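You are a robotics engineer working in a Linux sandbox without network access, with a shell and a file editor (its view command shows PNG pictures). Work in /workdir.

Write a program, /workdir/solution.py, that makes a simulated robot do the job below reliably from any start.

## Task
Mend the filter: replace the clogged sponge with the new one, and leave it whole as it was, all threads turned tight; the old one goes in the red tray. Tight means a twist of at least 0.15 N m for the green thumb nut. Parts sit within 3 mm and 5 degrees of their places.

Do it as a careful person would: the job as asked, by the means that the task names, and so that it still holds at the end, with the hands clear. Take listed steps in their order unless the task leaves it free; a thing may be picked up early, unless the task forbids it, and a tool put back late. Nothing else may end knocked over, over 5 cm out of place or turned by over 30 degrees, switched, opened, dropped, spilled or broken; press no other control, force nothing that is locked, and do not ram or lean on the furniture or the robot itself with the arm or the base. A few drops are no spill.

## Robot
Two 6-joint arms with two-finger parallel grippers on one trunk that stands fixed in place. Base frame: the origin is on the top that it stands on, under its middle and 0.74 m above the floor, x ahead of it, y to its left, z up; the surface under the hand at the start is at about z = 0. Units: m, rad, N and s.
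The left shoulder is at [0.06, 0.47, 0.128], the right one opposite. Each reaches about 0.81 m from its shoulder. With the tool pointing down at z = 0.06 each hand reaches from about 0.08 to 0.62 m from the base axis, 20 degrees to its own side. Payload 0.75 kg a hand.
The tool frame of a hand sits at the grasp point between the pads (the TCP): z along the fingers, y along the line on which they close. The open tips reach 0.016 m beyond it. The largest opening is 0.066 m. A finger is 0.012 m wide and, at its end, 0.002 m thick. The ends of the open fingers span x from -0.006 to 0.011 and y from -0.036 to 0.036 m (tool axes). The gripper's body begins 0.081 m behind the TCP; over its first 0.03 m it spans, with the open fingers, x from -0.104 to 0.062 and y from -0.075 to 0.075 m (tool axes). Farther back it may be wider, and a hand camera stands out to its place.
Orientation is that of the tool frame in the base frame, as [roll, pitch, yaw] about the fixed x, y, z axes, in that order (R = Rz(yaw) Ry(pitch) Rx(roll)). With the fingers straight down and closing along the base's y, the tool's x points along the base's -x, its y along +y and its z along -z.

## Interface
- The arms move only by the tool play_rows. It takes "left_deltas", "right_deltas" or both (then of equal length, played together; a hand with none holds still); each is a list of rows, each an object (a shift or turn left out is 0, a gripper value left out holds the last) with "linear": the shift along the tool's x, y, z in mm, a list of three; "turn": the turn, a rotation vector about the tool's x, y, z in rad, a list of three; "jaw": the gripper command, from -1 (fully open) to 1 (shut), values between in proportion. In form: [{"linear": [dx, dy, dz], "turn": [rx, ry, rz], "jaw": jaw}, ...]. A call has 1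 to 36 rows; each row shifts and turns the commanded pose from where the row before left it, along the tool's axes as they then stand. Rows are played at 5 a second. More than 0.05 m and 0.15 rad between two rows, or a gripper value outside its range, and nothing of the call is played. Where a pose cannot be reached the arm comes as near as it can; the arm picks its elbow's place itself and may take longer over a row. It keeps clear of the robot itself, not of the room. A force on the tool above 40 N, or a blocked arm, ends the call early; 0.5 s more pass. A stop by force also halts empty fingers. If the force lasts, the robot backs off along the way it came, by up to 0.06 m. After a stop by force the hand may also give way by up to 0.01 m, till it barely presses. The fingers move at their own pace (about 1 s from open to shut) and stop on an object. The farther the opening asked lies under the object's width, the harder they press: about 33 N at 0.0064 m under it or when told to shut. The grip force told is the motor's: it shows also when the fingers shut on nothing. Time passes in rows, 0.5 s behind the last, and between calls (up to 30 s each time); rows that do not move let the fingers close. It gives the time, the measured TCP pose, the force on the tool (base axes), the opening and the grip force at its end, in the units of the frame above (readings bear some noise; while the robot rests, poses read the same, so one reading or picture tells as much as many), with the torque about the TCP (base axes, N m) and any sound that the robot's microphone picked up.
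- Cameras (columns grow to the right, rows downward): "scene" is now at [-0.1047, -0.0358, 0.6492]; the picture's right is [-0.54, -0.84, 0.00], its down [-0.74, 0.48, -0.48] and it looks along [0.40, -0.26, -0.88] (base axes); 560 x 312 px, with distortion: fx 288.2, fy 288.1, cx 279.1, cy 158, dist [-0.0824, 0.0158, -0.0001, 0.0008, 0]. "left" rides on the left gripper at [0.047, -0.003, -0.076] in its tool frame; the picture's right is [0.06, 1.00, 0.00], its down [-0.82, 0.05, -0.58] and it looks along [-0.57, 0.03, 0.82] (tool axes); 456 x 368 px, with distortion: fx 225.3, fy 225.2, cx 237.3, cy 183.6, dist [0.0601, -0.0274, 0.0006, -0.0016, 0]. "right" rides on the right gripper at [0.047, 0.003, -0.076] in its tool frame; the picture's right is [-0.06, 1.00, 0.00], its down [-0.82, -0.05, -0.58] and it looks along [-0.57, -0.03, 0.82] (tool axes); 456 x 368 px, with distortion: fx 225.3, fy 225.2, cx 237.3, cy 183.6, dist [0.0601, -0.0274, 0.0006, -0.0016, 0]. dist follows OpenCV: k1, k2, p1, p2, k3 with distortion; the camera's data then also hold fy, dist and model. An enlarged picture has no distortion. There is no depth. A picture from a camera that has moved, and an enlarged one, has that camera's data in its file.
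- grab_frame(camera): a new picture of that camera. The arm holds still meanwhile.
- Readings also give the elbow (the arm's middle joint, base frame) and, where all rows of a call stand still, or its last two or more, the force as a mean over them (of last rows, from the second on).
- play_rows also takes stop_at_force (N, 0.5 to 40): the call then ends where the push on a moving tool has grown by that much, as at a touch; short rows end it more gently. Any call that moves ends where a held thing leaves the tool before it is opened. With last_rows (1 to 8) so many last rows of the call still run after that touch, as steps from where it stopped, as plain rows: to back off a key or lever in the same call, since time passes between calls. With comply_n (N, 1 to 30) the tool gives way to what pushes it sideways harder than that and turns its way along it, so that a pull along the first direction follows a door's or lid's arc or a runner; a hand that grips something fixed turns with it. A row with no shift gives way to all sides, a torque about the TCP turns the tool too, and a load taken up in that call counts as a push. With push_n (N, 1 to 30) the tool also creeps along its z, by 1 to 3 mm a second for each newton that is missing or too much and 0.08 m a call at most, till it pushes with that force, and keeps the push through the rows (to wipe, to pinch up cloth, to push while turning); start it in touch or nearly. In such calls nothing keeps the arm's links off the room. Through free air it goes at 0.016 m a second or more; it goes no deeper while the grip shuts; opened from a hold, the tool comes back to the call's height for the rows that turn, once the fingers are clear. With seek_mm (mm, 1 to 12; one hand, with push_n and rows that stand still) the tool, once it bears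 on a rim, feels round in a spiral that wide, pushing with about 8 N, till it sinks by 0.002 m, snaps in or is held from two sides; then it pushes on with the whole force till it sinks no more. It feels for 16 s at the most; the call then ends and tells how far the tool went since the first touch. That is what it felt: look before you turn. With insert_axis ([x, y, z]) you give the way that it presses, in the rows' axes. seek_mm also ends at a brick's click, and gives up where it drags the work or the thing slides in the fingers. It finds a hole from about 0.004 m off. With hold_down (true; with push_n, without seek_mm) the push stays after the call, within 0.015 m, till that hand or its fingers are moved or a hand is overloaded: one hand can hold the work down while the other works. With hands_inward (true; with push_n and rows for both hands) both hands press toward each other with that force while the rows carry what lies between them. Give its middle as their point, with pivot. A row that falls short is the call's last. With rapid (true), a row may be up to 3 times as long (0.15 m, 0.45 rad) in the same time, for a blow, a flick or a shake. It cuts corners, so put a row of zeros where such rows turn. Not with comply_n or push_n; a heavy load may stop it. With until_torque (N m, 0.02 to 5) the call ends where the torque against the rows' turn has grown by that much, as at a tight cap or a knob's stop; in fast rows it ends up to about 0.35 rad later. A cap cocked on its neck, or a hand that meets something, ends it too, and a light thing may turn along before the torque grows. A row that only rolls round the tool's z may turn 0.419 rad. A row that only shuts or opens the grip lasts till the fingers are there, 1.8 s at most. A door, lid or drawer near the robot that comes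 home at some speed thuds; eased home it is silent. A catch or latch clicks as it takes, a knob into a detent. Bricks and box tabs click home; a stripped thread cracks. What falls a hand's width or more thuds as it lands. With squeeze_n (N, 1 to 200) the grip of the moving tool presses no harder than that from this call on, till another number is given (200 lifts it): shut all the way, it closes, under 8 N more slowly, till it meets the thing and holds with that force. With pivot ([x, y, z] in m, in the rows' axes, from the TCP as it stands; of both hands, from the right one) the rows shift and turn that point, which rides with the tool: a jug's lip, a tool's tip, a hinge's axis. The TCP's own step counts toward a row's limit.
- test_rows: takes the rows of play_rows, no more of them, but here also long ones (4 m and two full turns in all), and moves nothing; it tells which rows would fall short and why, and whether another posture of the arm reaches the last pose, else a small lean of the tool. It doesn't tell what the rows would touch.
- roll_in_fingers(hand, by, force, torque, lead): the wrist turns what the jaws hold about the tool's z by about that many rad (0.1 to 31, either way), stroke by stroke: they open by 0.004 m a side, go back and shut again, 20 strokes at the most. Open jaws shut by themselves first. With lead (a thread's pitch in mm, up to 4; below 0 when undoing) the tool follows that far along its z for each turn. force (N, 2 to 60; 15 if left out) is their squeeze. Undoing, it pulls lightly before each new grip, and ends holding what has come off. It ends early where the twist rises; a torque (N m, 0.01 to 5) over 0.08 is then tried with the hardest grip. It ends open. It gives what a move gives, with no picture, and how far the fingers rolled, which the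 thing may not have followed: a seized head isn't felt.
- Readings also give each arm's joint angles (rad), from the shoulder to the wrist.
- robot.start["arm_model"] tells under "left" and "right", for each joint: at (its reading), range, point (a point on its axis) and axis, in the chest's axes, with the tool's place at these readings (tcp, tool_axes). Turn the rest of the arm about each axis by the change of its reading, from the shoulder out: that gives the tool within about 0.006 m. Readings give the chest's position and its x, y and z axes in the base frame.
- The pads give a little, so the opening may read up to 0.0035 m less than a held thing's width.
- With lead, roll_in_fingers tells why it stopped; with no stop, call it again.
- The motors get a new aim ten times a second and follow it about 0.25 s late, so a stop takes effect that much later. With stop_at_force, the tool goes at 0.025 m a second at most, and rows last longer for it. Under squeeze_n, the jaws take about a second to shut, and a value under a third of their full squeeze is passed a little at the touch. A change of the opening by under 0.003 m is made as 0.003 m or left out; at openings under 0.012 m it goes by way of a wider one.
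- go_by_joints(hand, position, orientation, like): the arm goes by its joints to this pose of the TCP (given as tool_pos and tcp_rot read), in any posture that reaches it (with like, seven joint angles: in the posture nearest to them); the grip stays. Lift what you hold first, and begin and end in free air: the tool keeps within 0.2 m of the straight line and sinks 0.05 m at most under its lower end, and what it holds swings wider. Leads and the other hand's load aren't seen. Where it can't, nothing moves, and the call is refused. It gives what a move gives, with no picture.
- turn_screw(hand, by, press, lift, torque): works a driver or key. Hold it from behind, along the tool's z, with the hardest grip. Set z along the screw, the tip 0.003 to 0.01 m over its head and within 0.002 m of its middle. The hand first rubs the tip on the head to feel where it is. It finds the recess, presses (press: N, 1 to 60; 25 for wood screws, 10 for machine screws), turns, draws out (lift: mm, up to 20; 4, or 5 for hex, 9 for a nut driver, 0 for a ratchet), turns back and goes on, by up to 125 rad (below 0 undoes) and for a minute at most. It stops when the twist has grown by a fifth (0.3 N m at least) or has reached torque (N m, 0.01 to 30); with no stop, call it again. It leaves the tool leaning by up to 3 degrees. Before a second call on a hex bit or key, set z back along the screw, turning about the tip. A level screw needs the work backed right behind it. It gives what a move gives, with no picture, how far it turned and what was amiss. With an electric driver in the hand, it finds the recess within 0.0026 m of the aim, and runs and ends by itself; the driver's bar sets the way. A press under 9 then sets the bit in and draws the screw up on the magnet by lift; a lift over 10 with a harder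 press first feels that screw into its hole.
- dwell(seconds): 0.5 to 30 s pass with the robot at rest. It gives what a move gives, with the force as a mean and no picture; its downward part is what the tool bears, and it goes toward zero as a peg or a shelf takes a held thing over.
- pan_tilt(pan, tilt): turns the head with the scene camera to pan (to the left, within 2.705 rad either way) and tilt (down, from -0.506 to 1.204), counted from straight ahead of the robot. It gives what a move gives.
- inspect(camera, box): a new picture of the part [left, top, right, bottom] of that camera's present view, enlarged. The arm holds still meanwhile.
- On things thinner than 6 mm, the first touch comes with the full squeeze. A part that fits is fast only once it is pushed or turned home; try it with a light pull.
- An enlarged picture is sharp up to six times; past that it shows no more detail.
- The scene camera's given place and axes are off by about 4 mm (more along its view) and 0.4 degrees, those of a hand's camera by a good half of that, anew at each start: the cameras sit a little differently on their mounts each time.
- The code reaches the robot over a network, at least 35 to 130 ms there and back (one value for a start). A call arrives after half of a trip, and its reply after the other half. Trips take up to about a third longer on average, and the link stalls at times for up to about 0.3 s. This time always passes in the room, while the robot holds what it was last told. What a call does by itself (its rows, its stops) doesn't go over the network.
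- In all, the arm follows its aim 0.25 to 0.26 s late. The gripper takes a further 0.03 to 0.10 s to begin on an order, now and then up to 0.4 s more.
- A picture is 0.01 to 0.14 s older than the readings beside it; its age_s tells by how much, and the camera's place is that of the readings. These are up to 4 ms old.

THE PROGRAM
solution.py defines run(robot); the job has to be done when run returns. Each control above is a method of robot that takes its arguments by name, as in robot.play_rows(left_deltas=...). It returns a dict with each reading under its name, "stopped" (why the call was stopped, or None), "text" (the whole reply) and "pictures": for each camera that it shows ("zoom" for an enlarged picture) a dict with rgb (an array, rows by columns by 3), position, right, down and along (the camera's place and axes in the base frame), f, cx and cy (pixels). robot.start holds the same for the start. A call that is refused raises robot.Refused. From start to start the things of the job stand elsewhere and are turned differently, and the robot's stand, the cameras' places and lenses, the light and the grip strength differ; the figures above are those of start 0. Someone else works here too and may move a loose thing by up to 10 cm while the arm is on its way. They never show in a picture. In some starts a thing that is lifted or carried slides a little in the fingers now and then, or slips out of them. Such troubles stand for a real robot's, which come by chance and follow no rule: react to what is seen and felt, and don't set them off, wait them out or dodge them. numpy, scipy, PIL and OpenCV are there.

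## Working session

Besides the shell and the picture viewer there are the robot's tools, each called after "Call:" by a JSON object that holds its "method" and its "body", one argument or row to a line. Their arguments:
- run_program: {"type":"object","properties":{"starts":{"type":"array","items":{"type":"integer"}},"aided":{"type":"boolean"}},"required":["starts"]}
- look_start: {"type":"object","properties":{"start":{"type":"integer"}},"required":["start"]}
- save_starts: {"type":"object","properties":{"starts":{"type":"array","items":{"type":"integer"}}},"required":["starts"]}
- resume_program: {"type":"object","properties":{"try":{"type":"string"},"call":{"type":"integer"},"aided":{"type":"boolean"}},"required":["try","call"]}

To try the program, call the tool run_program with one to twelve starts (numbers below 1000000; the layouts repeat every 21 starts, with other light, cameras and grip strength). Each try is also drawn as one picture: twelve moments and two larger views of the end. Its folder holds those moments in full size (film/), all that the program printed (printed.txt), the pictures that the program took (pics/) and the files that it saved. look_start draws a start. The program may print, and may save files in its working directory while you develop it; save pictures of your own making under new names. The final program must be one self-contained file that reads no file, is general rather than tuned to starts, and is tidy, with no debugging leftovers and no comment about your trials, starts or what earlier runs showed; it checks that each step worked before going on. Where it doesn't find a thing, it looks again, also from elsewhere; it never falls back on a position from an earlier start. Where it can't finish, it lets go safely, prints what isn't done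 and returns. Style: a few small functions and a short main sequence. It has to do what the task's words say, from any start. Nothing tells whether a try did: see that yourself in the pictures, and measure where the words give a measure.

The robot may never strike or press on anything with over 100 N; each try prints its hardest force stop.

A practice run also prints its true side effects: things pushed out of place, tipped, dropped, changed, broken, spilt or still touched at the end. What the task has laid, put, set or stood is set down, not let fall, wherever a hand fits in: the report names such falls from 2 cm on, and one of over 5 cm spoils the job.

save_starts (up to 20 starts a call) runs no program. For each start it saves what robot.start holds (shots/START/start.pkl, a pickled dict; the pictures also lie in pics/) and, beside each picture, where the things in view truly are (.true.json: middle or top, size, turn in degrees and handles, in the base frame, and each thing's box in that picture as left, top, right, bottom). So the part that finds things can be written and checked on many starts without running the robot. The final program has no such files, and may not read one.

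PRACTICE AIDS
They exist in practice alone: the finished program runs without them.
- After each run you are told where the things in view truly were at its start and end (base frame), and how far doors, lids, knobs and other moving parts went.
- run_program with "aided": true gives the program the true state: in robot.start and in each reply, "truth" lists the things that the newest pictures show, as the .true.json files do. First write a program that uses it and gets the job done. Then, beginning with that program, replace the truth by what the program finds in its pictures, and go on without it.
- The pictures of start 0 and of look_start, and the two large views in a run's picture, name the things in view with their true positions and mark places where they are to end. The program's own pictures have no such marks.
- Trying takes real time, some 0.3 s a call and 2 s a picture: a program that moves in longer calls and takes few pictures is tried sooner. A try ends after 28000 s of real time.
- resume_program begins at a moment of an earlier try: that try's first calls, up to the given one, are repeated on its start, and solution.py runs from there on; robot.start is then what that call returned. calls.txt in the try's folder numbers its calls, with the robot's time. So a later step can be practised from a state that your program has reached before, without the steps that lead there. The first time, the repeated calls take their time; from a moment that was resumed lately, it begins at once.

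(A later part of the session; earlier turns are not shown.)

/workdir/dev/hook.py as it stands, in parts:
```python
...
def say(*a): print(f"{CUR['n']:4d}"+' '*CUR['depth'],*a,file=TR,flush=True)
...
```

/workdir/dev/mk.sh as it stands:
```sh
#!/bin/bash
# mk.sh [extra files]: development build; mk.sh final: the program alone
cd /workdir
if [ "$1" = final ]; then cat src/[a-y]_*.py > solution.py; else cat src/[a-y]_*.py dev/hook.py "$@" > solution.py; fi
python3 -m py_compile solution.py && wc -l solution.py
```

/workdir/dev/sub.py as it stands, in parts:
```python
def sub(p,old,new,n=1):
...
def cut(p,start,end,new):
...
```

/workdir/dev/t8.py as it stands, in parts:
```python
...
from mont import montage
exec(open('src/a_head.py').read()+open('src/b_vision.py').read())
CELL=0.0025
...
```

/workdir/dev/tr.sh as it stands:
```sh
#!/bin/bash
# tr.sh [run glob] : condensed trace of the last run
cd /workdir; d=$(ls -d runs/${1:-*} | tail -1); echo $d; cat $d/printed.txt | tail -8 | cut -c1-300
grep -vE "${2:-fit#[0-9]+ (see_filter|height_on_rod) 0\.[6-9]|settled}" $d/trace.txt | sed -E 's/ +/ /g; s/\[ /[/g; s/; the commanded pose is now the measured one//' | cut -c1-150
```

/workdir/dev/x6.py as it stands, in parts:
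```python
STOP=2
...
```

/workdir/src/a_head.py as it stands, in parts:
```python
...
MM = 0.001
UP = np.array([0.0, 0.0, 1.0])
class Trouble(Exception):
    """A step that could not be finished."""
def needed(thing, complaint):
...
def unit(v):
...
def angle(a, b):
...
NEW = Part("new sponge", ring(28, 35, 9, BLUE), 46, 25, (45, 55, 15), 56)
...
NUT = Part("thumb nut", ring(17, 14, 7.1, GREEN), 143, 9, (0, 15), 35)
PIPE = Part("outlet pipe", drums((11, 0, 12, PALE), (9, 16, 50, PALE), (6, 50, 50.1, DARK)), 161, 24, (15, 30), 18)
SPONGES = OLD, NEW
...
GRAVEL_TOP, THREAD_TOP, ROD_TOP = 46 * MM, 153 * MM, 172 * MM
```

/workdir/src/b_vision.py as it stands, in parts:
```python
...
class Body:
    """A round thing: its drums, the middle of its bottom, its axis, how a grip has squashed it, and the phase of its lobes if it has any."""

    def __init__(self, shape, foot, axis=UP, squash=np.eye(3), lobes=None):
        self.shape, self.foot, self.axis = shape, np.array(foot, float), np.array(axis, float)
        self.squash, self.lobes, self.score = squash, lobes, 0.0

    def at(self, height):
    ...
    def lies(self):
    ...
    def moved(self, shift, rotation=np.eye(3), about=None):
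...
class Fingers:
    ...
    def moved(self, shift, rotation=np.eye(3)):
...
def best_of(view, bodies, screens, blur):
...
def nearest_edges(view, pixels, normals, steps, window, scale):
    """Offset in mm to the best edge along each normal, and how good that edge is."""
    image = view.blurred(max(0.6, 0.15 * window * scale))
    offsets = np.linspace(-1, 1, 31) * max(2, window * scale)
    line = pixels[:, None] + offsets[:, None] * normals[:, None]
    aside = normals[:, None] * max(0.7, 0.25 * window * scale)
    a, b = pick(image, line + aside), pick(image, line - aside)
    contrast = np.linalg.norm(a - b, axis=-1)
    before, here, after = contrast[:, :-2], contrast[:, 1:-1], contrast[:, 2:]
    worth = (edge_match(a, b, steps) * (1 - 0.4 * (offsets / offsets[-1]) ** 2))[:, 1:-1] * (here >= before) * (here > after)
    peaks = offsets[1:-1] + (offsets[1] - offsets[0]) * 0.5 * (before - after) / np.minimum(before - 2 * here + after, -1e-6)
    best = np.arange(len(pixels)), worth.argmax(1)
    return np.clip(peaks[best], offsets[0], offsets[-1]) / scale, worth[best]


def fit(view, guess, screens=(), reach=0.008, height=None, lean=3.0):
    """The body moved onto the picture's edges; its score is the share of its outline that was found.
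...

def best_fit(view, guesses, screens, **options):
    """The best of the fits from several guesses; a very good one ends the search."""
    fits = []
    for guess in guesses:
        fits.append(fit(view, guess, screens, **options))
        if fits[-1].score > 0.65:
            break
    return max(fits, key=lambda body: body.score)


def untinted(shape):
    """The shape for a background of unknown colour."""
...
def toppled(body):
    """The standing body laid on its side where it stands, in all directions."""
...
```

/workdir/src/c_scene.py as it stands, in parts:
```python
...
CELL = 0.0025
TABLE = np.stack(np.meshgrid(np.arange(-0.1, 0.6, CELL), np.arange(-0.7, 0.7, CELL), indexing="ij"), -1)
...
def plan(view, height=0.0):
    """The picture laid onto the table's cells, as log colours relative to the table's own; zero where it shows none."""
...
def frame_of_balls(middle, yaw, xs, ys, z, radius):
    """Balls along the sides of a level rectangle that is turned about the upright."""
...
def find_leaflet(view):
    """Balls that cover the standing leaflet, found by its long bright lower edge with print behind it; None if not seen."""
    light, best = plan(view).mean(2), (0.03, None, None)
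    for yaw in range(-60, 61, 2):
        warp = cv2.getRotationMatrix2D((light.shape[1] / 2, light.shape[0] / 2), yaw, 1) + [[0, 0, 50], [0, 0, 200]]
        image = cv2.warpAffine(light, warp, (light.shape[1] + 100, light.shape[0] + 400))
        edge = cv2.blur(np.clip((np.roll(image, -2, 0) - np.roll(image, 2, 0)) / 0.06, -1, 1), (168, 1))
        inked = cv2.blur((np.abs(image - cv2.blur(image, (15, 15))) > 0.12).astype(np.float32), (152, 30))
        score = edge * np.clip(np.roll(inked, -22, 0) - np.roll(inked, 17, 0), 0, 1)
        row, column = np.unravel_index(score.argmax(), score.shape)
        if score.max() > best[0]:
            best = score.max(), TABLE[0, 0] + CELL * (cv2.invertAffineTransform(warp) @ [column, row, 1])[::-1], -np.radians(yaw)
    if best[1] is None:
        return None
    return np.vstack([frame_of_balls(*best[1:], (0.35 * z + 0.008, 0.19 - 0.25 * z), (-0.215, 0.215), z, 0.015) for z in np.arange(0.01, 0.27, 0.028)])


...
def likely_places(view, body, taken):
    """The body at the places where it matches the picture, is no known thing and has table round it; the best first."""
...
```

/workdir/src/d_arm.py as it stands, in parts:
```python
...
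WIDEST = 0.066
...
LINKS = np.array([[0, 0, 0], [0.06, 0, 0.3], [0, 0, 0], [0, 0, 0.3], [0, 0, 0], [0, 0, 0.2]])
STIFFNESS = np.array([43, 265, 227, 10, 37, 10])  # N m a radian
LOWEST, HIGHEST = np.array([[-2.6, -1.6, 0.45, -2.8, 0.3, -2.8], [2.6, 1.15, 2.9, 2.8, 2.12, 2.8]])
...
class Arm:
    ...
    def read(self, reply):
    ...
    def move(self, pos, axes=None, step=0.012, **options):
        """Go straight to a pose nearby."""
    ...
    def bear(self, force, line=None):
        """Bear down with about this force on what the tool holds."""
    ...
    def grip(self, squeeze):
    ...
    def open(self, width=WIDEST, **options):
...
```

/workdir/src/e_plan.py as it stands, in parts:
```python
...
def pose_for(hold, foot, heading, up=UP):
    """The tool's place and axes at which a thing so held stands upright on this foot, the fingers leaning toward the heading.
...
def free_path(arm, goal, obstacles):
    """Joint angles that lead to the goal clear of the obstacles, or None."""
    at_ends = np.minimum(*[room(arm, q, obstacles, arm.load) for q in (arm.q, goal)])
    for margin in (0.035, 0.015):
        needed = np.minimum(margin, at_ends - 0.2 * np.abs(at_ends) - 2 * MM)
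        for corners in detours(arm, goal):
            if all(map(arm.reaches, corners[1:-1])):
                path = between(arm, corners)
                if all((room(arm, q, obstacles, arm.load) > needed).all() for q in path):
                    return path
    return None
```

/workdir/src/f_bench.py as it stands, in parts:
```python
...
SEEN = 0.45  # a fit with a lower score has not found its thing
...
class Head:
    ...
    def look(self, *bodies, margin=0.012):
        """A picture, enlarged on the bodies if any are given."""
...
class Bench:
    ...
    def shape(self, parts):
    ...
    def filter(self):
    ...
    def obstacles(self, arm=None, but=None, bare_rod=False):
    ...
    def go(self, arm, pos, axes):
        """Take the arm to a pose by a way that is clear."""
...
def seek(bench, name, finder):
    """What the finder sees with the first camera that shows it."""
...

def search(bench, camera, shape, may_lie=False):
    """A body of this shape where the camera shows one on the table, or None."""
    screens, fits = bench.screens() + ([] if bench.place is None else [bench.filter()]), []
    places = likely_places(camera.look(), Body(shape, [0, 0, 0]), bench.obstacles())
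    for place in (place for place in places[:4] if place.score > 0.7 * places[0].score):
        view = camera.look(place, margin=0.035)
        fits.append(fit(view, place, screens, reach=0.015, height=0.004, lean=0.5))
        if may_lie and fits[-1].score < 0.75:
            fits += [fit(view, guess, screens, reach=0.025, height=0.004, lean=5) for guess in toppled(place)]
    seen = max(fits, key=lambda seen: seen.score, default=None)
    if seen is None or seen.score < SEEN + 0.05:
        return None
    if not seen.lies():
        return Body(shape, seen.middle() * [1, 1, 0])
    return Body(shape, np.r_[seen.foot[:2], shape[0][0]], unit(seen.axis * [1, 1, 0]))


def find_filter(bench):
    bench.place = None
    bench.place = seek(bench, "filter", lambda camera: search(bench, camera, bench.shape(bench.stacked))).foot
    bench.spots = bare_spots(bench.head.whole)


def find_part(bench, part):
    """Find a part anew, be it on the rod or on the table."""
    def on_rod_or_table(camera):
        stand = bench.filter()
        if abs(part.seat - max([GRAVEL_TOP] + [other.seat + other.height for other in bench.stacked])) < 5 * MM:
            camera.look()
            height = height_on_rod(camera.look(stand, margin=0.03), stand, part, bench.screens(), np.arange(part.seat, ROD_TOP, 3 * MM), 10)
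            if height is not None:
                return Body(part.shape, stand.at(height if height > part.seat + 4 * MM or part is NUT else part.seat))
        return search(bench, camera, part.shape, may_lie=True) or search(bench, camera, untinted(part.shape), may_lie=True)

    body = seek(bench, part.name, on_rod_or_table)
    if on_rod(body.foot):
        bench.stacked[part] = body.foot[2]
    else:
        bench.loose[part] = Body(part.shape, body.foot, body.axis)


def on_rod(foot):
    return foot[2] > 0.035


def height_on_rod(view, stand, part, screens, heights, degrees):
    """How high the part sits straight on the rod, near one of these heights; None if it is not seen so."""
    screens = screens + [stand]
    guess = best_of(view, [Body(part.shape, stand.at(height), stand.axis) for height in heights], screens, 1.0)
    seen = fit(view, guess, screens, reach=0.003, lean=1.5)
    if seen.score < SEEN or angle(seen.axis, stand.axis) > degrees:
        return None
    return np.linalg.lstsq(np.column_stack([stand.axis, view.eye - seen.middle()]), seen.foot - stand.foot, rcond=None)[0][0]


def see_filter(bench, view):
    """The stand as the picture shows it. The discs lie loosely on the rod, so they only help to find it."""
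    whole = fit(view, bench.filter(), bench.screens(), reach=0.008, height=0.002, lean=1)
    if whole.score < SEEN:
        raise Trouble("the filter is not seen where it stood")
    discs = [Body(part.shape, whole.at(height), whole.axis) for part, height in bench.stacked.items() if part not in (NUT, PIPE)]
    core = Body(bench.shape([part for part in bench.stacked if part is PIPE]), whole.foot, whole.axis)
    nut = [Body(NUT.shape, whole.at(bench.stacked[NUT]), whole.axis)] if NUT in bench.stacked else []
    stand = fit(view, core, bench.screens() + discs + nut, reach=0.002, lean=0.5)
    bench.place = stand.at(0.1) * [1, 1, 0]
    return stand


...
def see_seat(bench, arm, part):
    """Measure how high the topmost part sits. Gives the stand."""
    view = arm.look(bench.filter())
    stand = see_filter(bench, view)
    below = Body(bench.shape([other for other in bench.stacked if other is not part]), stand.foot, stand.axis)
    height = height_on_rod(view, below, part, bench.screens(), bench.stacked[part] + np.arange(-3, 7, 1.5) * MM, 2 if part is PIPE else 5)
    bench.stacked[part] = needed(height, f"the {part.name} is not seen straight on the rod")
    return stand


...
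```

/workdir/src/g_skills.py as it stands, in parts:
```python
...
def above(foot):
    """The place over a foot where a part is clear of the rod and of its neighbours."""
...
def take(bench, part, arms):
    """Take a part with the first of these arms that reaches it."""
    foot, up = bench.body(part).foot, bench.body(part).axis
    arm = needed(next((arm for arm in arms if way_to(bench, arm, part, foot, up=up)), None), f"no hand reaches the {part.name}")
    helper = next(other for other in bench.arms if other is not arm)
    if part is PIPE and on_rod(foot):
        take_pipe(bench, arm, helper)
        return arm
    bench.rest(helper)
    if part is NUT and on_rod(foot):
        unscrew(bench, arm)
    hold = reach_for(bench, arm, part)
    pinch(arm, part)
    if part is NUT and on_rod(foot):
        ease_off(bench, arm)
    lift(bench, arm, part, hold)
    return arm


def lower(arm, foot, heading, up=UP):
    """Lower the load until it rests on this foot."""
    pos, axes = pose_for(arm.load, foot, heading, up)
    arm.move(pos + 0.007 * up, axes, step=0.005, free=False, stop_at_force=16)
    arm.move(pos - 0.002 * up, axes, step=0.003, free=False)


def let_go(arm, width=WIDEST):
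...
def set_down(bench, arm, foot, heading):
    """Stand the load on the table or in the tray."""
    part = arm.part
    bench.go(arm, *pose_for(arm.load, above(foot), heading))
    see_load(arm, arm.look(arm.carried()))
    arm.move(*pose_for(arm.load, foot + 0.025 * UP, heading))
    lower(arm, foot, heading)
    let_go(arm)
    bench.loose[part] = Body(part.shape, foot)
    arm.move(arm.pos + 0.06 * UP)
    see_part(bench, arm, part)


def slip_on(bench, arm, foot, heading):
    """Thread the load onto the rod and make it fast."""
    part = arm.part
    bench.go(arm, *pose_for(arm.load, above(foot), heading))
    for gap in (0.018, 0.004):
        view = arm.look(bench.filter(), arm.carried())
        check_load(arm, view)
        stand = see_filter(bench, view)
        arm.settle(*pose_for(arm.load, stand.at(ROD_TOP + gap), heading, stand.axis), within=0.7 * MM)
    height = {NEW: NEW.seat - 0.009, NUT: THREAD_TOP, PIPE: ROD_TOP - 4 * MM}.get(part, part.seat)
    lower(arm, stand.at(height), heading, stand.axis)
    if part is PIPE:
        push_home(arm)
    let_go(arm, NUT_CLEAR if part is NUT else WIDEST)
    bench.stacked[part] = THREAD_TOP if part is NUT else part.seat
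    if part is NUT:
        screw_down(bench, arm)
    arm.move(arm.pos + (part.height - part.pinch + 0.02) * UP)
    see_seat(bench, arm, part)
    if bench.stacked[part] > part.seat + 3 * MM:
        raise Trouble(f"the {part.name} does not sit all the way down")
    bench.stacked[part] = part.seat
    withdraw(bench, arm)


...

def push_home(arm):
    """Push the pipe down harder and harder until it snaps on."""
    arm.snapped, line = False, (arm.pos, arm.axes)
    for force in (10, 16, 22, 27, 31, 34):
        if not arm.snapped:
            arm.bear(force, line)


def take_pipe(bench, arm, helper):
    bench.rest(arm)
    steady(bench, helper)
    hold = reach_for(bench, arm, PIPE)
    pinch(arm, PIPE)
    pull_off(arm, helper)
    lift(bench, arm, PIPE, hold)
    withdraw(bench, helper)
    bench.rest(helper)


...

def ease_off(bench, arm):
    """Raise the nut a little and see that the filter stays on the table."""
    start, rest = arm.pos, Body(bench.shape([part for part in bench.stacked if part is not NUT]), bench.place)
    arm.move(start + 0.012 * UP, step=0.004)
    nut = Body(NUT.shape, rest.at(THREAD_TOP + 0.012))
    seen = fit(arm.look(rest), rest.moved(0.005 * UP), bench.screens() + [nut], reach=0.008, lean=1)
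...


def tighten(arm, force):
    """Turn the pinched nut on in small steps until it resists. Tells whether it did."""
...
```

View /workdir/pics/m.png

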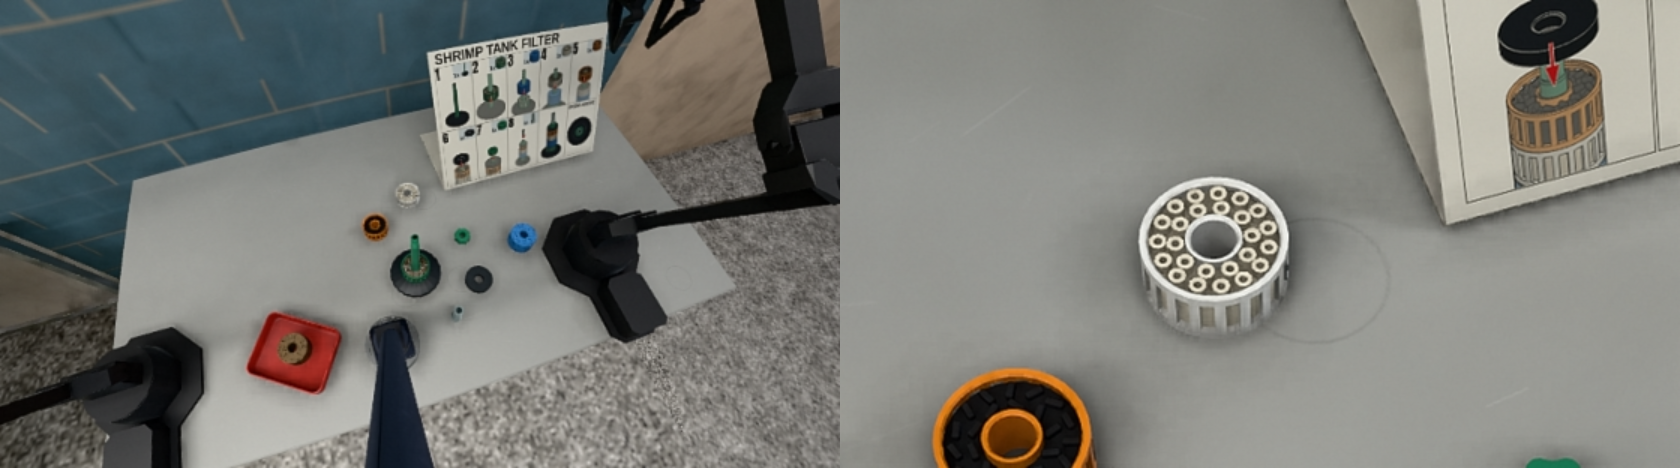

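```bash
cd /workdir; python3 - <<'EOF'
exec(open('/workdir/dev/sub.py').read())
sub('src/d_arm.py','[43, 265, 227, 10, 37, 10]','[43, 300, 350, 10, 37, 10]')
cut('src/f_bench.py','def search(','def find_filter(','''def search(bench, camera, shape, may_lie=False):
    """A body of this shape where the camera shows one on the table, or None."""
    screens, fits = bench.screens() + ([] if bench.place is None else [bench.filter()]), []
    places = likely_places(camera.look(), Body(shape, [0, 0, 0]), bench.obstacles())
    for place in (place for place in places[:4] if place.score > 0.7 * places[0].score):
        view = camera.look(place, margin=0.04)
        fits += [fit(view, place, screens, reach=reach, height=0.004, lean=0.5) for reach in (0.015, 0.03)]
        if may_lie and best(fits).score < 0.75:
            fits += [fit(view, guess, screens, reach=0.025, height=0.004, lean=5) for guess in toppled(place)]
    seen = best(fits)
    if seen is None or seen.score < SEEN + 0.05:
        return None
    if seen.lies():
        return Body(shape, np.r_[seen.foot[:2], shape[0][0]], unit(seen.axis * [1, 1, 0]), score=seen.score)
    return Body(shape, seen.middle() * [1, 1, 0], score=seen.score)


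''')
cut('src/f_bench.py','def find_part(','def see_filter(','''def find_part(bench, part):
    """Find a part anew, be it on the rod or on the table."""
    def on_rod_or_table(camera):
        stand, sights = bench.filter(), [search(bench, camera, part.shape, may_lie=True)]
        if abs(part.seat - max([GRAVEL_TOP] + [other.seat + other.height for other in bench.stacked])) < 5 * MM:
            heights = np.arange(part.seat, ROD_TOP, 3 * MM)
            sights.append(see_on_rod(camera.look(stand, margin=0.03), stand, part, bench.screens(), heights, 10))
        return best(sights) or search(bench, camera, untinted(part.shape), may_lie=True)

    body = seek(bench, part.name, on_rod_or_table)
    if on_rod(body.foot):
        bench.stacked[part] = body.foot[2] if body.foot[2] > part.seat + 4 * MM or part is NUT else part.seat
    else:
        bench.loose[part] = Body(part.shape, body.foot, body.axis)


def on_rod(foot):
    return foot[2] > 0.035


def see_on_rod(view, stand, part, screens, heights, degrees):
    """The part where it sits straight on the rod, near one of these heights; None if it is not seen so."""
    screens = screens + [stand]
    guess = best_of(view, [Body(part.shape, stand.at(height), stand.axis) for height in heights], screens, 1.0)
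    seen = fit(view, guess, screens, reach=0.003, lean=1.5)
    if seen.score < SEEN or angle(seen.axis, stand.axis) > degrees:
        return None
    height = np.linalg.lstsq(np.column_stack([stand.axis, view.eye - seen.middle()]), seen.foot - stand.foot, rcond=None)[0][0]
    return Body(part.shape, stand.at(height), stand.axis, score=seen.score)


''')
sub('src/f_bench.py','''    height = height_on_rod(view, below, part, bench.screens(), bench.stacked[part] + np.arange(-3, 7, 1.5) * MM, 2 if part is PIPE else 5)
    bench.stacked[part] = needed(height, f"the {part.name} is not seen straight on the rod")
''','''    seen = see_on_rod(view, below, part, bench.screens(), bench.stacked[part] + np.arange(-3, 7, 1.5) * MM, 2 if part is PIPE else 5)
    bench.stacked[part] = np.linalg.norm(needed(seen, f"the {part.name} is not seen straight on the rod").foot - stand.foot)
''')
sub('src/b_vision.py','''squash=np.eye(3), lobes=None):''','''squash=np.eye(3), lobes=None, score=0.0):''')
sub('src/b_vision.py','''squash, lobes, 0.0''','''squash, lobes, score''')
sub('src/b_vision.py','''def best_fit(''','''def best(sights):
    """The sight with the highest score, or None if there is none."""
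    return max(filter(None, sights), key=lambda body: body.score, default=None)


def best_fit(''')
sub('src/b_vision.py','''    return max(fits, key=lambda body: body.score)
''','''    return best(fits)
''')
sub('src/c_scene.py','''    light, best = plan(view).mean(2), (0.03, None, None)''','''    light, top, middle = plan(view).mean(2), 0.03, None''')
sub('src/c_scene.py','''        if score.max() > best[0]:
            best = score.max(), TABLE[0, 0] + CELL * (cv2.invertAffineTransform(warp) @ [column, row, 1])[::-1], -np.radians(yaw)
    if best[1] is None:
        return None
    return np.vstack([frame_of_balls(*best[1:], (''','''        if score.max() > top:
            top, middle, facing = score.max(), TABLE[0, 0] + CELL * (cv2.invertAffineTransform(warp) @ [column, row, 1])[::-1], -np.radians(yaw)
    if middle is None:
        return None
    return np.vstack([frame_of_balls(middle, facing, (''')
sub('src/b_vision.py','''    best = np.arange(len(pixels)), worth.argmax(1)
    return np.clip(peaks[best], offsets[0], offsets[-1]) / scale, worth[best]''','''    chosen = np.arange(len(pixels)), worth.argmax(1)
    return np.clip(peaks[chosen], offsets[0], offsets[-1]) / scale, worth[chosen]''')
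sub('src/e_plan.py','''        needed = np.minimum''','''        least = np.minimum''')
sub('src/e_plan.py','''> needed).all()''','''> least).all()''')
# pipe
sub('src/g_skills.py','''    arm.move(pos + 0.007 * up, axes, step=0.005, free=False, stop_at_force=16)
''','''    arm.move(pos + 0.007 * up, axes, step=0.005, free=False, **({} if arm.part in SPONGES else {"stop_at_force": 16}))
''')
sub('src/g_skills.py','''PIPE: ROD_TOP - 4 * MM}''','''PIPE: PIPE.seat + 4 * MM}''')
sub('src/g_skills.py','''        push_home(arm)''','''        push_home(bench, arm)''')
cut('src/g_skills.py','def push_home(','def take_pipe(','''def push_home(bench, arm):
    """Push the pipe down harder and harder until it snaps on."""
    line = arm.pos, arm.axes
    for force in (10, 15, 20, 24, 28, 31):
        if not arm.snapped:
            arm.bear(force, line)
    if not arm.snapped:
        arm.bear(0, line)
        ease_off(bench, arm, PIPE)
        raise Trouble("the outlet pipe does not snap on")


''')
sub('src/g_skills.py','''    part = arm.part
    bench.go(arm, *pose_for(arm.load, above(foot), heading))
    for gap''','''    part, arm.snapped = arm.part, False
    bench.go(arm, *pose_for(arm.load, above(foot), heading))
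    for gap''')
cut('src/g_skills.py','def ease_off(','def tighten(','''def ease_off(bench, arm, part):
    """Raise the pinched part a little and see that the filter stays on the table."""
    start, rest = arm.pos, Body(bench.shape([other for other in bench.stacked if other is not part]), bench.place)
    arm.move(start + 0.012 * UP, step=0.004)
    raised = Body(part.shape, rest.at(max(part.seat, THREAD_TOP) + 0.012))
    seen = fit(arm.look(rest), rest.moved(0.005 * UP), bench.screens() + [raised], reach=0.008, lean=1)
    if seen.score < SEEN or seen.foot[2] > 0.006:
        arm.move(start, step=0.004)
        let_go(arm)
        raise Trouble(f"the {part.name} sticks on the rod")


''')
sub('src/g_skills.py','''        ease_off(bench, arm)
''','''        ease_off(bench, arm, NUT)
''')
EOF
sed -i 's/height_on_rod/see_on_rod/g' dev/tr.sh dev/sum.py dev/scores.py
grep -n "best\b" src/*.py | head -20; dev/mk.sh
```

```text
src/b_vision.py:206:    """The body at the place within reach where its outline meets the picture's edges best."""
src/b_vision.py:215:    """Offset in mm to the best edge along each normal, and how good that edge is."""
src/b_vision.py:258:def best(sights):
src/b_vision.py:264:    """The best of the fits from several guesses; a very good one ends the search."""
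src/b_vision.py:270:    return best(fits)
src/c_scene.py:90:    """The body at the places where it matches the picture, is no known thing and has table round it; the best first."""
src/e_plan.py:37:    """The first hold with which the arm reaches all these feet with room to spare, also when drawn back, and its best heading; or None."""
src/f_bench.py:107:        if may_lie and best(fits).score < 0.75:
src/f_bench.py:109:    seen = best(fits)
src/f_bench.py:130:        return best(sights) or search(bench, camera, untinted(part.shape), may_lie=True)
src/g_skills.py:10:    """The ways to hold a part whose axis points so, the best first. The nut lies on the wrist's axis."""
1543 solution.py
```

Call:
{"method": "look_start", "body": {
  "start": 31
}}

```text
clock: 0.0
left_tool_pos: [0.3006, 0.47, 0.3261]
left_tcp_rot: [3.14, -0.007, -3.14]
left_ft_force: [-0.7, 0.8, 0.0]
left_torque: [-0.01, 0.02, -0.02]
left_gripper_width: 0.066
left_grip_force: 0.0
left_joint angles: [0.002, -0.337, 0.0, 1.585, -0.002, 1.901, 0.002]
left_elbow: [0.0169, 0.4699, 0.431]
right_tool_pos: [0.3266, -0.4689, 0.3255]
right_tcp_rot: [3.141, -0.007, -3.14]
right_ft_force: [0.7, -0.2, 0.0]
right_torque: [-0.02, 0.0, 0.01]
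right_gripper_width: 0.066
right_grip_force: 0.0
right_joint angles: [0.005, -0.253, 0.0, 1.511, 0.0, 1.89, 0.002]
right_elbow: [0.0419, -0.4699, 0.4331]
chest position: [-0.0001, 0.0, 0.1279]
chest axes: [[1.0, -0.0002, 0.0], [0.0002, 1.0, 0.0], [0.0, 0.0, 1.0]]
head pan, tilt: [-0.654, 1.105]
pictures: runs/036_start31/pics/000_scene.png, runs/036_start31/pics/000_right.png, runs/036_start31/pics/000_left.png
```

View /workdir/runs/036_start31/pics/000_scene.png

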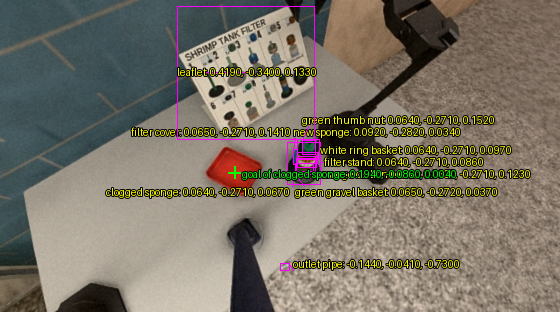

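```bash
cd /workdir; ls runs/036_start31/pics; python3 -c "
import json
T=json.load(open('shots/10/pics/000_scene.true.json'))
T=next(x for x in T.values() if isinstance(x,list) and x and isinstance(x[0],dict))
for t in T: print({k:v for k,v in t.items() if k in('name','centre','middle','yaw','tilt','size')})"
```

```text
000_left.json
000_left.png
000_right.json
000_right.png
000_scene.json
000_scene.png
{'name': 'filter stand', 'centre': [0.065, -0.271, 0.086], 'size': [0.108, 0.108, 0.172], 'yaw': -40.0, 'tilt': 0}
{'name': 'green gravel basket', 'centre': [0.066, -0.273, 0.037], 'size': [0.056, 0.056, 0.026], 'yaw': -35.0, 'tilt': 2}
{'name': 'new sponge', 'centre': [0.093, -0.282, 0.034], 'size': [0.056, 0.056, 0.035], 'yaw': -77.0, 'tilt': 2}
{'name': 'white ring basket', 'centre': [0.064, -0.272, 0.097], 'size': [0.056, 0.056, 0.026], 'yaw': -45.0, 'tilt': 3}
{'name': 'orange carbon basket', 'centre': [0.064, -0.271, 0.123], 'size': [0.056, 0.056, 0.026], 'yaw': -42.0, 'tilt': 2}
{'name': 'filter cover', 'centre': [0.065, -0.271, 0.141], 'size': [0.058, 0.058, 0.01], 'yaw': -31.0, 'tilt': 2}
{'name': 'green thumb nut', 'centre': [0.065, -0.271, 0.152], 'size': [0.036, 0.036, 0.014], 'yaw': -31.0, 'tilt': 1}
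{'name': 'outlet pipe', 'centre': [-0.051, -0.327, 0.01], 'size': [0.022, 0.022, 0.05], 'yaw': -150.0, 'tilt': 93}
{'name': 'clogged sponge', 'centre': [0.065, -0.272, 0.067], 'size': [0.056, 0.056, 0.035], 'yaw': -34.0, 'tilt': 3}
{'name': 'tower scrap', 'size': [0.144, 0.114], 'yaw': 25.0}
{'name': 'leaflet', 'centre': [0.419, -0.34, 0.133], 'size': [0.42, 0.193, 0.265], 'yaw': -90.0, 'tilt': 0}
```

```bash
cd /workdir; cat > dev/x7.py <<'EOF'
# emulate a slip in the first lift of each step
SLIPS=set(); DICE=None
_lift7=lift
def lift(bench,arm,part,hold):
    global DICE
    DICE=DICE or np.random.default_rng(int(abs(bench.place[0])*1e6))
    key=(part,part in bench.stacked)
    if key not in SLIPS and part in SLIPPERY and (key[1] or len(bench.stacked)<2 or CUR.get('building')):
        SLIPS.add(key); up=DICE.uniform(*SLIP_HEIGHT); say('SLIP at',up)
        arm.move(arm.pos+up*UP,step=0.007); w=arm.opening; arm.open(min(WIDEST,w+0.012)); arm.grip(25)
    CUR['building']=CUR.get('building') or part is NEW
    _lift7(bench,arm,part,hold)
SLIPPERY=[PIPE]; SLIP_HEIGHT=(0.01,0.03); STOP=1
EOF
dev/mk.sh dev/x7.py
```

```text
1556 solution.py
```

Call:
{"method": "run_program", "body": {
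  "starts": [0,3,7,11],
  "aided": true
}}

```text
start 0: the program ran to its end; ended at 312 s after 163 calls; force stops 0; side effects: none; picture: runs/037_start0/film.png
truly, at the start (base frame, m): filter stand middle [0.117, -0.283, 0.086], turned -38.0 degrees; green gravel basket middle [0.117, -0.283, 0.033], turned -38.0 degrees; new sponge middle [0.217, -0.265, 0.018], turned -81.0 degrees; white ring basket middle [0.117, -0.283, 0.094], turned -38.0 degrees; orange carbon basket middle [0.117, -0.283, 0.12], turned -38.0 degrees; filter cover middle [0.117, -0.283, 0.138], turned -38.0 degrees; green thumb nut middle [0.117, -0.283, 0.15], turned -38.0 degrees; outlet pipe middle [0.117, -0.283, 0.186], turned -38.0 degrees; clogged sponge middle [0.117, -0.283, 0.063], turned -38.0 degrees; tower scrap top [0.202, 0.089, 0.004], turned -117.0 degrees; leaflet middle [0.413, -0.356, 0.133], turned -99.0 degrees
truly, at the end (base frame, m): filter stand middle [0.119, -0.283, 0.086], turned -36.0 degrees; green gravel basket middle [0.119, -0.283, 0.033], turned -36.0 degrees; new sponge middle [0.217, -0.265, 0.018], turned -81.0 degrees; white ring basket middle [0.119, -0.282, 0.094], turned -38.0 degrees; orange carbon basket middle [0.12, -0.283, 0.12], turned -36.0 degrees; filter cover middle [0.12, -0.283, 0.138], turned -36.0 degrees; green thumb nut middle [0.119, -0.283, 0.15], turned -36.0 degrees; outlet pipe middle [-0.01, -0.243, 0.025], turned -55.0 degrees; clogged sponge middle [0.119, -0.282, 0.064], turned -36.0 degrees; tower scrap top [0.202, 0.089, 0.004], turned -117.0 degrees; red tray middle [0.202, 0.089, 0.015], turned -117.0 degrees; leaflet middle [0.413, -0.356, 0.133], turned -99.0 degrees
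Mishap: the left hand did not get to its place.
Mishap: the outlet pipe is not seen in the fingers.

start 3: the program ran to its end; ended at 201 s after 81 calls; force stops 0; side effects: none; picture: runs/037_start3/film.png
truly, at the start (base frame, m): filter stand middle [0.205, 0.025, 0.086], turned -84.0 degrees; green gravel basket middle [0.205, 0.025, 0.033], turned -84.0 degrees; new sponge middle [0.13, -0.238, 0.018], turned -82.0 degrees; white ring basket middle [0.205, 0.025, 0.094], turned -84.0 degrees; orange carbon basket middle [0.205, 0.025, 0.12], turned -84.0 degrees; filter cover middle [0.205, 0.025, 0.138], turned -84.0 degrees; green thumb nut middle [0.205, 0.025, 0.15], turned -84.0 degrees; outlet pipe middle [0.205, 0.025, 0.186], turned -84.0 degrees; clogged sponge middle [0.205, 0.025, 0.063], turned -84.0 degrees; tower scrap top [0.186, 0.25, 0.004], turned -106.0 degrees; red tray middle [0.186, 0.25, 0.015], turned -106.0 degrees; leaflet middle [0.395, -0.314, 0.133], turned -89.0 degrees
truly, at the end (base frame, m): filter stand middle [0.205, 0.021, 0.086], turned -83.0 degrees; green gravel basket middle [0.205, 0.021, 0.033], turned -83.0 degrees; new sponge middle [0.13, -0.238, 0.018], turned -82.0 degrees; white ring basket middle [0.205, 0.021, 0.094], turned -85.0 degrees; orange carbon basket middle [0.205, 0.021, 0.12], turned -83.0 degrees; filter cover middle [0.204, 0.021, 0.138], turned -84.0 degrees; green thumb nut middle [0.205, 0.021, 0.15], turned -83.0 degrees; outlet pipe middle [0.093, 0.096, 0.025], turned -64.0 degrees; clogged sponge middle [0.205, 0.021, 0.063], turned -83.0 degrees; red tray middle [0.186, 0.25, 0.015], turned -106.0 degrees; leaflet middle [0.395, -0.314, 0.133],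 turned -89.0 degrees

start 7: the program crashed; ended at 314 s after 185 calls; force stops 0; side effects: none; picture: runs/037_start7/film.png
truly, at the start (base frame, m): filter stand middle [0.132, -0.065, 0.086], turned -106.0 degrees; green gravel basket middle [0.132, -0.065, 0.033], turned -106.0 degrees; new sponge middle [0.038, -0.131, 0.018], turned -116.0 degrees; white ring basket middle [0.132, -0.065, 0.094], turned -106.0 degrees; orange carbon basket middle [0.132, -0.065, 0.12], turned -106.0 degrees; filter cover middle [0.132, -0.065, 0.138], turned -106.0 degrees; green thumb nut middle [0.132, -0.065, 0.15], turned -106.0 degrees; outlet pipe middle [0.132, -0.065, 0.186], turned -106.0 degrees; clogged sponge middle [0.132, -0.065, 0.063], turned -106.0 degrees; tower scrap top [0.173, 0.167, 0.004], turned -117.0 degrees; leaflet middle [0.367, -0.357, 0.133], turned -104.0 degrees
truly, at the end (base frame, m): filter stand middle [0.127, -0.068, 0.086], turned -109.0 degrees; green gravel basket middle [0.127, -0.068, 0.033], turned -109.0 degrees; new sponge middle [0.038, -0.131, 0.018], turned -116.0 degrees; white ring basket middle [0.127, -0.067, 0.094], turned -111.0 degrees; orange carbon basket middle [0.127, -0.069, 0.12], turned -107.0 degrees; filter cover middle [0.127, -0.069, 0.138], turned -107.0 degrees; green thumb nut middle [0.127, -0.068, 0.15], turned -109.0 degrees; outlet pipe middle [0.191, -0.172, 0.01], turned 104.0 degrees; clogged sponge middle [0.127, -0.069, 0.063], turned -110.0 degrees; tower scrap top [0.173, 0.167, 0.004], turned -117.0 degrees; leaflet middle [0.367, -0.357, 0.133], turned -104.0 degrees
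Mishap: the right arm was stopped in row 6 (right hand): the held thing left the tool; the commanded pose is now the measured one.
Mishap: no hand reaches the outlet pipe.
Mishap: no hand reaches the outlet pipe.
Mishap: no hand reaches the outlet pipe.
Mishap: no hand reaches the outlet pipe.
Mishap: no hand reaches the outlet pipe.
Mishap: no hand reaches the outlet pipe.
Mishap: no hand reaches the outlet pipe.
Mishap: no hand reaches the outlet pipe.
Mishap: no hand reaches the outlet pipe.
Traceback (most recent call last):
  File "solution.py", line 1540, in run
    for step in STEPS[k:STOP]: persist(bench,*step)
                               ~~~~~~~^^^^^^^^^^^^^
  File "solution.py", line 1530, in persist
    say('==== STEP',k,part.name,goal.__name__); CUR['verbose']=part is PIPE; dump(LOG,'log.pkl'); _persist(bench,part,goal)
                                                                                                  ~~~~~~~~^^^^^^^^^^^^^^^^^
  File "solution.py", line 1403, in persist
    raise Trouble(f"too many mishaps with the {part.name}")
<run_path>.Trouble: too many mishaps with the outlet pipe

start 11: the program ran to its end; ended at 179 s after 85 calls; force stops 0; side effects: none; picture: runs/037_start11/film.png
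truly, at the start (base frame, m): filter stand middle [0.171, -0.148, 0.086], turned -150.0 degrees; green gravel basket middle [0.171, -0.148, 0.033], turned -150.0 degrees; new sponge middle [0.087, -0.107, 0.018], turned -118.0 degrees; white ring basket middle [0.171, -0.148, 0.094], turned -150.0 degrees; orange carbon basket middle [0.171, -0.148, 0.12], turned -150.0 degrees; filter cover middle [0.171, -0.148, 0.138], turned -150.0 degrees; green thumb nut middle [0.171, -0.148, 0.15], turned -150.0 degrees; outlet pipe middle [0.171, -0.148, 0.186], turned -150.0 degrees; clogged sponge middle [0.171, -0.148, 0.063], turned -150.0 degrees; tower scrap top [0.136, 0.169, 0.004], turned -74.0 degrees; leaflet middle [0.401, -0.412, 0.133], turned -79.0 degrees
truly, at the end (base frame, m): filter stand middle [0.168, -0.148, 0.086], turned -143.0 degrees; green gravel basket middle [0.169, -0.148, 0.033], turned -144.0 degrees; new sponge middle [0.087, -0.107, 0.018], turned -118.0 degrees; white ring basket middle [0.168, -0.147, 0.094], turned -153.0 degrees; orange carbon basket middle [0.168, -0.148, 0.12], turned -151.0 degrees; filter cover middle [0.168, -0.148, 0.138], turned -151.0 degrees; green thumb nut middle [0.168, -0.148, 0.15], turned -143.0 degrees; outlet pipe middle [0.246, -0.04, 0.025], turned -128.0 degrees; clogged sponge middle [0.169, -0.148, 0.063], turned -145.0 degrees; tower scrap top [0.136, 0.169, 0.004], turned -74.0 degrees; red tray middle [0.136, 0.169, 0.015], turned -74.0 degrees; leaflet middle [0.401, -0.412, 0.133], turned -79.0 degrees
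```

```bash
cd /workdir; for s in 3 0; do dev/tr.sh 037_start$s 'fit#|settled|pull |bear|learnt' | sed -n '/STEP 0/,$p' | cut -c1-140; done; dev/tr.sh 037_start7 'fit#.* 0\.[0-5]|settled|pull |bear|learnt' | sed -n '/SLIP/,$p' | head -24
```

```text
 14 ==== STEP 0 outlet pipe aside
 14 survey left t=24/24
 29 survey right t=88/62
 41 take outlet pipe t=133/106
 41 steady right t=133/106
 48 pinch 0.0548 33.3 pos [200.3 14.1 98.9] F [0.9 0.4 -0.4] tz 0.18
 50 TRUTH filsta[205, 24, 86]y-84t0 outpip[206, 24, 186]y-84t0
 52 TRUTH filsta[205, 24, 86]y-84t0 outpip[206, 24, 186]y-84t0
 56 pinch 0.0162 33.1 pos [206.4 21.4 195.5] F [0.5 -1.8 0.8] tz -0.06
 56 pull_off left right t=161/176
 61 >> [202.2 10.4 87.1] [0.4, 10.7, 21.1] 0.0548 32.9 1 ['heard: pop']
 62 SLIP at 0.023369592640982616
 65 lift left outlet pipe t=169/215
 67 load [14.9 0.2 49.9] [-18.9 0.3] 0.0159 24.9
 67 TRUTH filsta[204, 20, 86]y-83t0 outpip[204, 21, 203]y-73t1
 73 set_down left [95. 95. 0.] 4.71 t=189/252
 75 load [17.7 0.3 61.2] [-16.4 -0.2] 0.0159 24.7
 75 TRUTH filsta[205, 21, 86]y-83t0 outpip[94, 94, 79]y-63t3
 78 lowered [-0.4 0.1 -0.2] pos [94.4 95.8 63.5] F [-0.1 -0.5 9.1] tz 0.0
 81 TRUTH filsta[205, 21, 86]y-83t0 outpip[93, 96, 25]y-64t0
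 81 END t=201/263
 14 ==== STEP 0 outlet pipe aside
 14 survey right t=17/19
 29 survey left t=80/66
 41 take outlet pipe t=107/86
 41 steady left t=107/86
 51 !!TROUBLE settle the left hand did not get to its place
 51 regroup outlet pipe t=120/95
 59 find_part outlet pipe t=137/110
 66 take outlet pipe t=142/125
 66 steady left t=142/125
 78 pinch 0.0534 32.7 pos [121.3 -276.4 98.9] F [-0.2 0.6 -0.2] tz 0.15
 80 TRUTH filsta[118, -284, 86]y-38t0 outpip[118, -283, 186]y-38t0
 82 TRUTH filsta[118, -283, 86]y-38t0 outpip[118, -283, 186]y-38t0
 84 pinch 0.0159 33.5 pos [117.8 -287.9 196.4] F [-0.4 1.9 -0.1] tz 0.01
 84 pull_off right left t=184/181
 92 >> [120.7 -274.9 92. ] [0.2, 4.5, 13.6] 0.0534 32.9 1 ['heard: pop']
 94 SLIP at 0.028946863584061976
 97 lift right outlet pipe t=197/234
 99 !!TROUBLE lift the outlet pipe is not seen in the fingers
 99 regroup outlet pipe t=198/240
 111 find_part outlet pipe t=224/282
 118 take outlet pipe t=229/297
 118 steady left t=229/297
 133 pinch 0.0534 33.6 pos [121.8 -277.2 97.7] F [1. -0.3 0.2] tz -0.09
 135 TRUTH filsta[118, -284, 86]y-37t0 outpip[118, -284, 187]y-49t0
 137 TRUTH filsta[118, -284, 86]y-37t0 outpip[118, -284, 187]y-49t0
 139 pinch 0.0162 32.7 pos [118.2 -288.2 197.2] F [-0.4 -0.3 -0.3] tz -0.02
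 139 pull_off right left t=274/353
 147 lift right outlet pipe t=281/387
 149 load [10.8 -0.6 33.8] [-18.4 0.5] 0.0159 33.2
 149 TRUTH filsta[119, -283, 86]y-36t0 outpip[118, -279, 232]y-46t2
 153 set_down right [-10. -250. 0.] 1.05 t=299/415
 155 load [10.6 -0.3 33.8] [-18.7 0.4] 0.0159 32.7
 155 TRUTH filsta[119, -283, 86]y-36t0 outpip[-5, -248, 91]y-56t0
 158 lowered [-2. 1.9 1. ] pos [-12.4 -249.3 36.3] F [1.2 -6.5 15.7] tz -0.02
 163 TRUTH filsta[119, -283, 86]y-36t0 outpip[-10, -243, 25]y-55t0
 163 END t=312/428
 68 SLIP at 0.026989346800419048
 71 lift right outlet pipe t=170/264
 73 fit#68 best_fit 0.93 moved [-0.4 -2.8 -13.6] lean [0.7 2.1] foot [126.9 -62.2 177.6]
 73 load [20.8 -1.4 60.5] [-18. 0.6] 0.0158 22.9
 73 TRUTH filsta[133, -65, 86]y-106t0 outpip[133, -64, 202]y-141t3
 79 set_down right [155. -190. 0.] 1.22 t=188/303
 80 >> [154.5 -128. 243.6] [-0.2, -1.5, -0.7] 0.0 26.2 15 ['heard: thud', 'row 6: the held thing left the tool']
 80 !!TROUBLE set_down the right arm was stopped in row 6 (right hand): the held thing left the tool
 80 regroup outlet pipe t=191/305
 86 find_part outlet pipe t=200/317
 89 fit#82 search 0.75 moved [1.2 1.9 -0.7] lean [-57.2 -3.2] foot [208.3 -166.4 11. ]
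 90 fit#93 search 0.63 moved [2.6 -15.6 -0.7] lean [57.2 3. ] foot [203. -707.2 9.7]
 91 fit#113 search 0.63 moved [-8.7 -13.2 -2.1] lean [57.3 1.5] foot [-63.4 -709. 9.1]
 91 fit#114 search 0.60 moved [9.6 -9.9 2.7] lean [53.9 19.1] foot [-43.4 -714.8 12.2]
 91 fit#116 search 0.60 moved [9.7 -22.8 0.9] lean [28.7 49.6] foot [-30.2 -743.5 12.1]
 91 fit#122 search 0.60 moved [-2.7 -14.2 -1.3] lean [-57.1 4.1] foot [1.8 -711.3 8.4]
 91 fit#123 search 0.60 moved [-2.5 -17.2 -0.2] lean [-53.2 -21.2] foot [0. -701.2 12.3]
 91 fit#124 search 0.61 moved [12.5 -25.7 -0.4] lean [-42.8 -38.1] foot [9.7 -700.9 11.4]
 91 fit#125 search 0.61 moved [4.8 -30.3 1.5] lean [-28.6 -49.7] foot [-5.4 -699.6 13. ]
 91 fit#127 search 0.60 moved [4.4 -31.7 0.6] lean [8.2 -56.6] foot [-24.9 -697.4 10.1]
 91 fit#130 search 0.61 moved [20.1 -17.7 -0.7] lean [53. -21.7] foot [-32.4 -701.5 11.6]
 92 take outlet pipe t=204/329
 92 !!TROUBLE take no hand reaches the outlet pipe
 92 regroup outlet pipe t=204/329
```

```bash
cd /workdir; for d in runs/034_start13 runs/031_start14; do grep -B3 -A3 -m1 "left the tool" <(sed -n '/STEP 4/,/STEP 5/p' $d/trace.txt) | sed -E 's/ +/ /g' | cut -c1-160; done; python3 - <<'EOF'
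import glob,re,numpy as np
for d in sorted(glob.glob('/workdir/runs/03[014]_start*')):
    step='';L=[];out=[]
    for l in open(d+'/trace.txt'):
        if 'STEP' in l or ' lift ' in l or 'END' in l:
            if len(L)>1 and np.ptp(L,axis=0).max()>2: out.append((step,np.round(np.array(L[-1])-L[0],1).tolist()))
            L=[]
            if 'STEP' in l: step=l.split('STEP')[1].strip()[:14]
        m=re.search(r' load \[([^]]*)\]',l)
        if m: L.append([float(x) for x in m[1].split()])
    print(d.split('/')[-1],out)
EOF
sed -n '/steady left/,/TROUBLE/p' runs/037_start0/trace.txt | head -12 | sed -E 's/ +/ /g'
```

```text
 282 settled [ 0.9 -0.3 0.7]
 283 pinch 0.055 22.3 pos [180.4 -67.6 107.3] F [-1.2 1.2 0.6] tz 0.02
 283 lift right white basket t=472/701
 284 >> [178.3 -61.7 165.7] [0.0, 0.6, -0.6] 0.0137 18.9 20 ['row 9: the held thing left the tool']
 284 !!TROUBLE lift the right arm was stopped in row 9 (right hand): the held thing left the tool; the commanded pose is now the measured one
 284 regroup white basket t=475/705
 291 fit#150 search 0.58 moved [ 1.6 -2.1 -8.4] lean [-0.2 0.2] foot [181.9 -75. -8.4]
 253 settled [ 0.3 -0. 0.5]
 254 pinch 0.0546 22.5 pos [ 55.9 -235.7 108. ] F [ 0.6 -0.9 -0.2] tz 0.0
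 254 lift right white basket t=425/688
 255 >> ['stopped in row 10 (right hand): the held thing left the tool; the commanded pose is now the measured one']
 255 !!TROUBLE lift the right arm was stopped in row 10 (right hand): the held thing left the tool; the commanded pose is now the measured one
 255 regroup white basket t=428/692
 262 fit#109 search 0.58 moved [-2.1 1.1 2.9] lean [-0.1 0.3] foot [ 59.5 -239.9 2.9]
030_start1 []
030_start14 []
030_start7 []
030_start9 []
031_start1 []
031_start14 [('5 clogged spon', [1.8, -1.1, -2.2])]
031_start2 [('5 clogged spon', [2.6, 0.4, -1.3])]
031_start4 []
031_start5 []
031_start6 []
031_start8 [('0 outlet pipe ', [1.3, -0.8, 2.2])]
031_start9 [('4 white basket', [-2.2, -0.1, 0.7]), ('5 clogged spon', [-0.6, -0.1, -2.4])]
034_start12 []
034_start13 [('0 outlet pipe ', [-0.2, -0.9, 3.4])]
034_start15 [('11 outlet pipe', [-5.2, 0.2, -3.6])]
034_start16 []
034_start17 []
034_start18 []
034_start19 [('0 outlet pipe ', [4.0, 0.9, -13.1]), ('5 clogged spon', [1.7, -0.3, 2.9]), ('10 thumb nut r', [0.9, 0.1, 2.6])]
034_start4 [('0 outlet pipe ', [4.1, 0.2, -3.4])]
 41 steady left t=107/86
 43 fit#32 see_filter 0.84 moved [ 0.7 -0.2 0.1] lean [-0.1 -0.1] foot [ 118.3 -284.9 0.1]
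 43 fit#33 see_filter 0.84 moved [ 0. -0.3 0. ] lean [-0.2 -0. ] foot [ 118.6 -285.4 0.1]
 45 settled [ 0.9 -0. 0.3]
 46 fit#34 see_filter 0.79 moved [0.2 0.5 0.2] lean [-0.1 0. ] foot [ 118.6 -284.9 0.2]
 46 fit#35 see_filter 0.81 moved [-0.2 -0.7 0.3] lean [-0.1 0.2] foot [ 118.5 -286. 0.5]
 51 !!TROUBLE settle the left hand did not get to its place
 66 steady left t=142/125
 69 fit#119 see_filter 0.83 moved [7.2 2.9 0.2] lean [-0. -0.1] foot [ 118.3 -284.5 0.2]
 69 fit#120 see_filter 0.84 moved [ 0. -0.3 0. ] lean [-0.2 -0.1] foot [ 118.7 -284.8 0.2]
 73 settled [ 0.8 0.4 -0.7]
 74 fit#121 see_filter 0.80 moved [-0.1 0.1 0.5] lean [-0.1 0.1] foot [ 118.4 -285.1 0.5]
```

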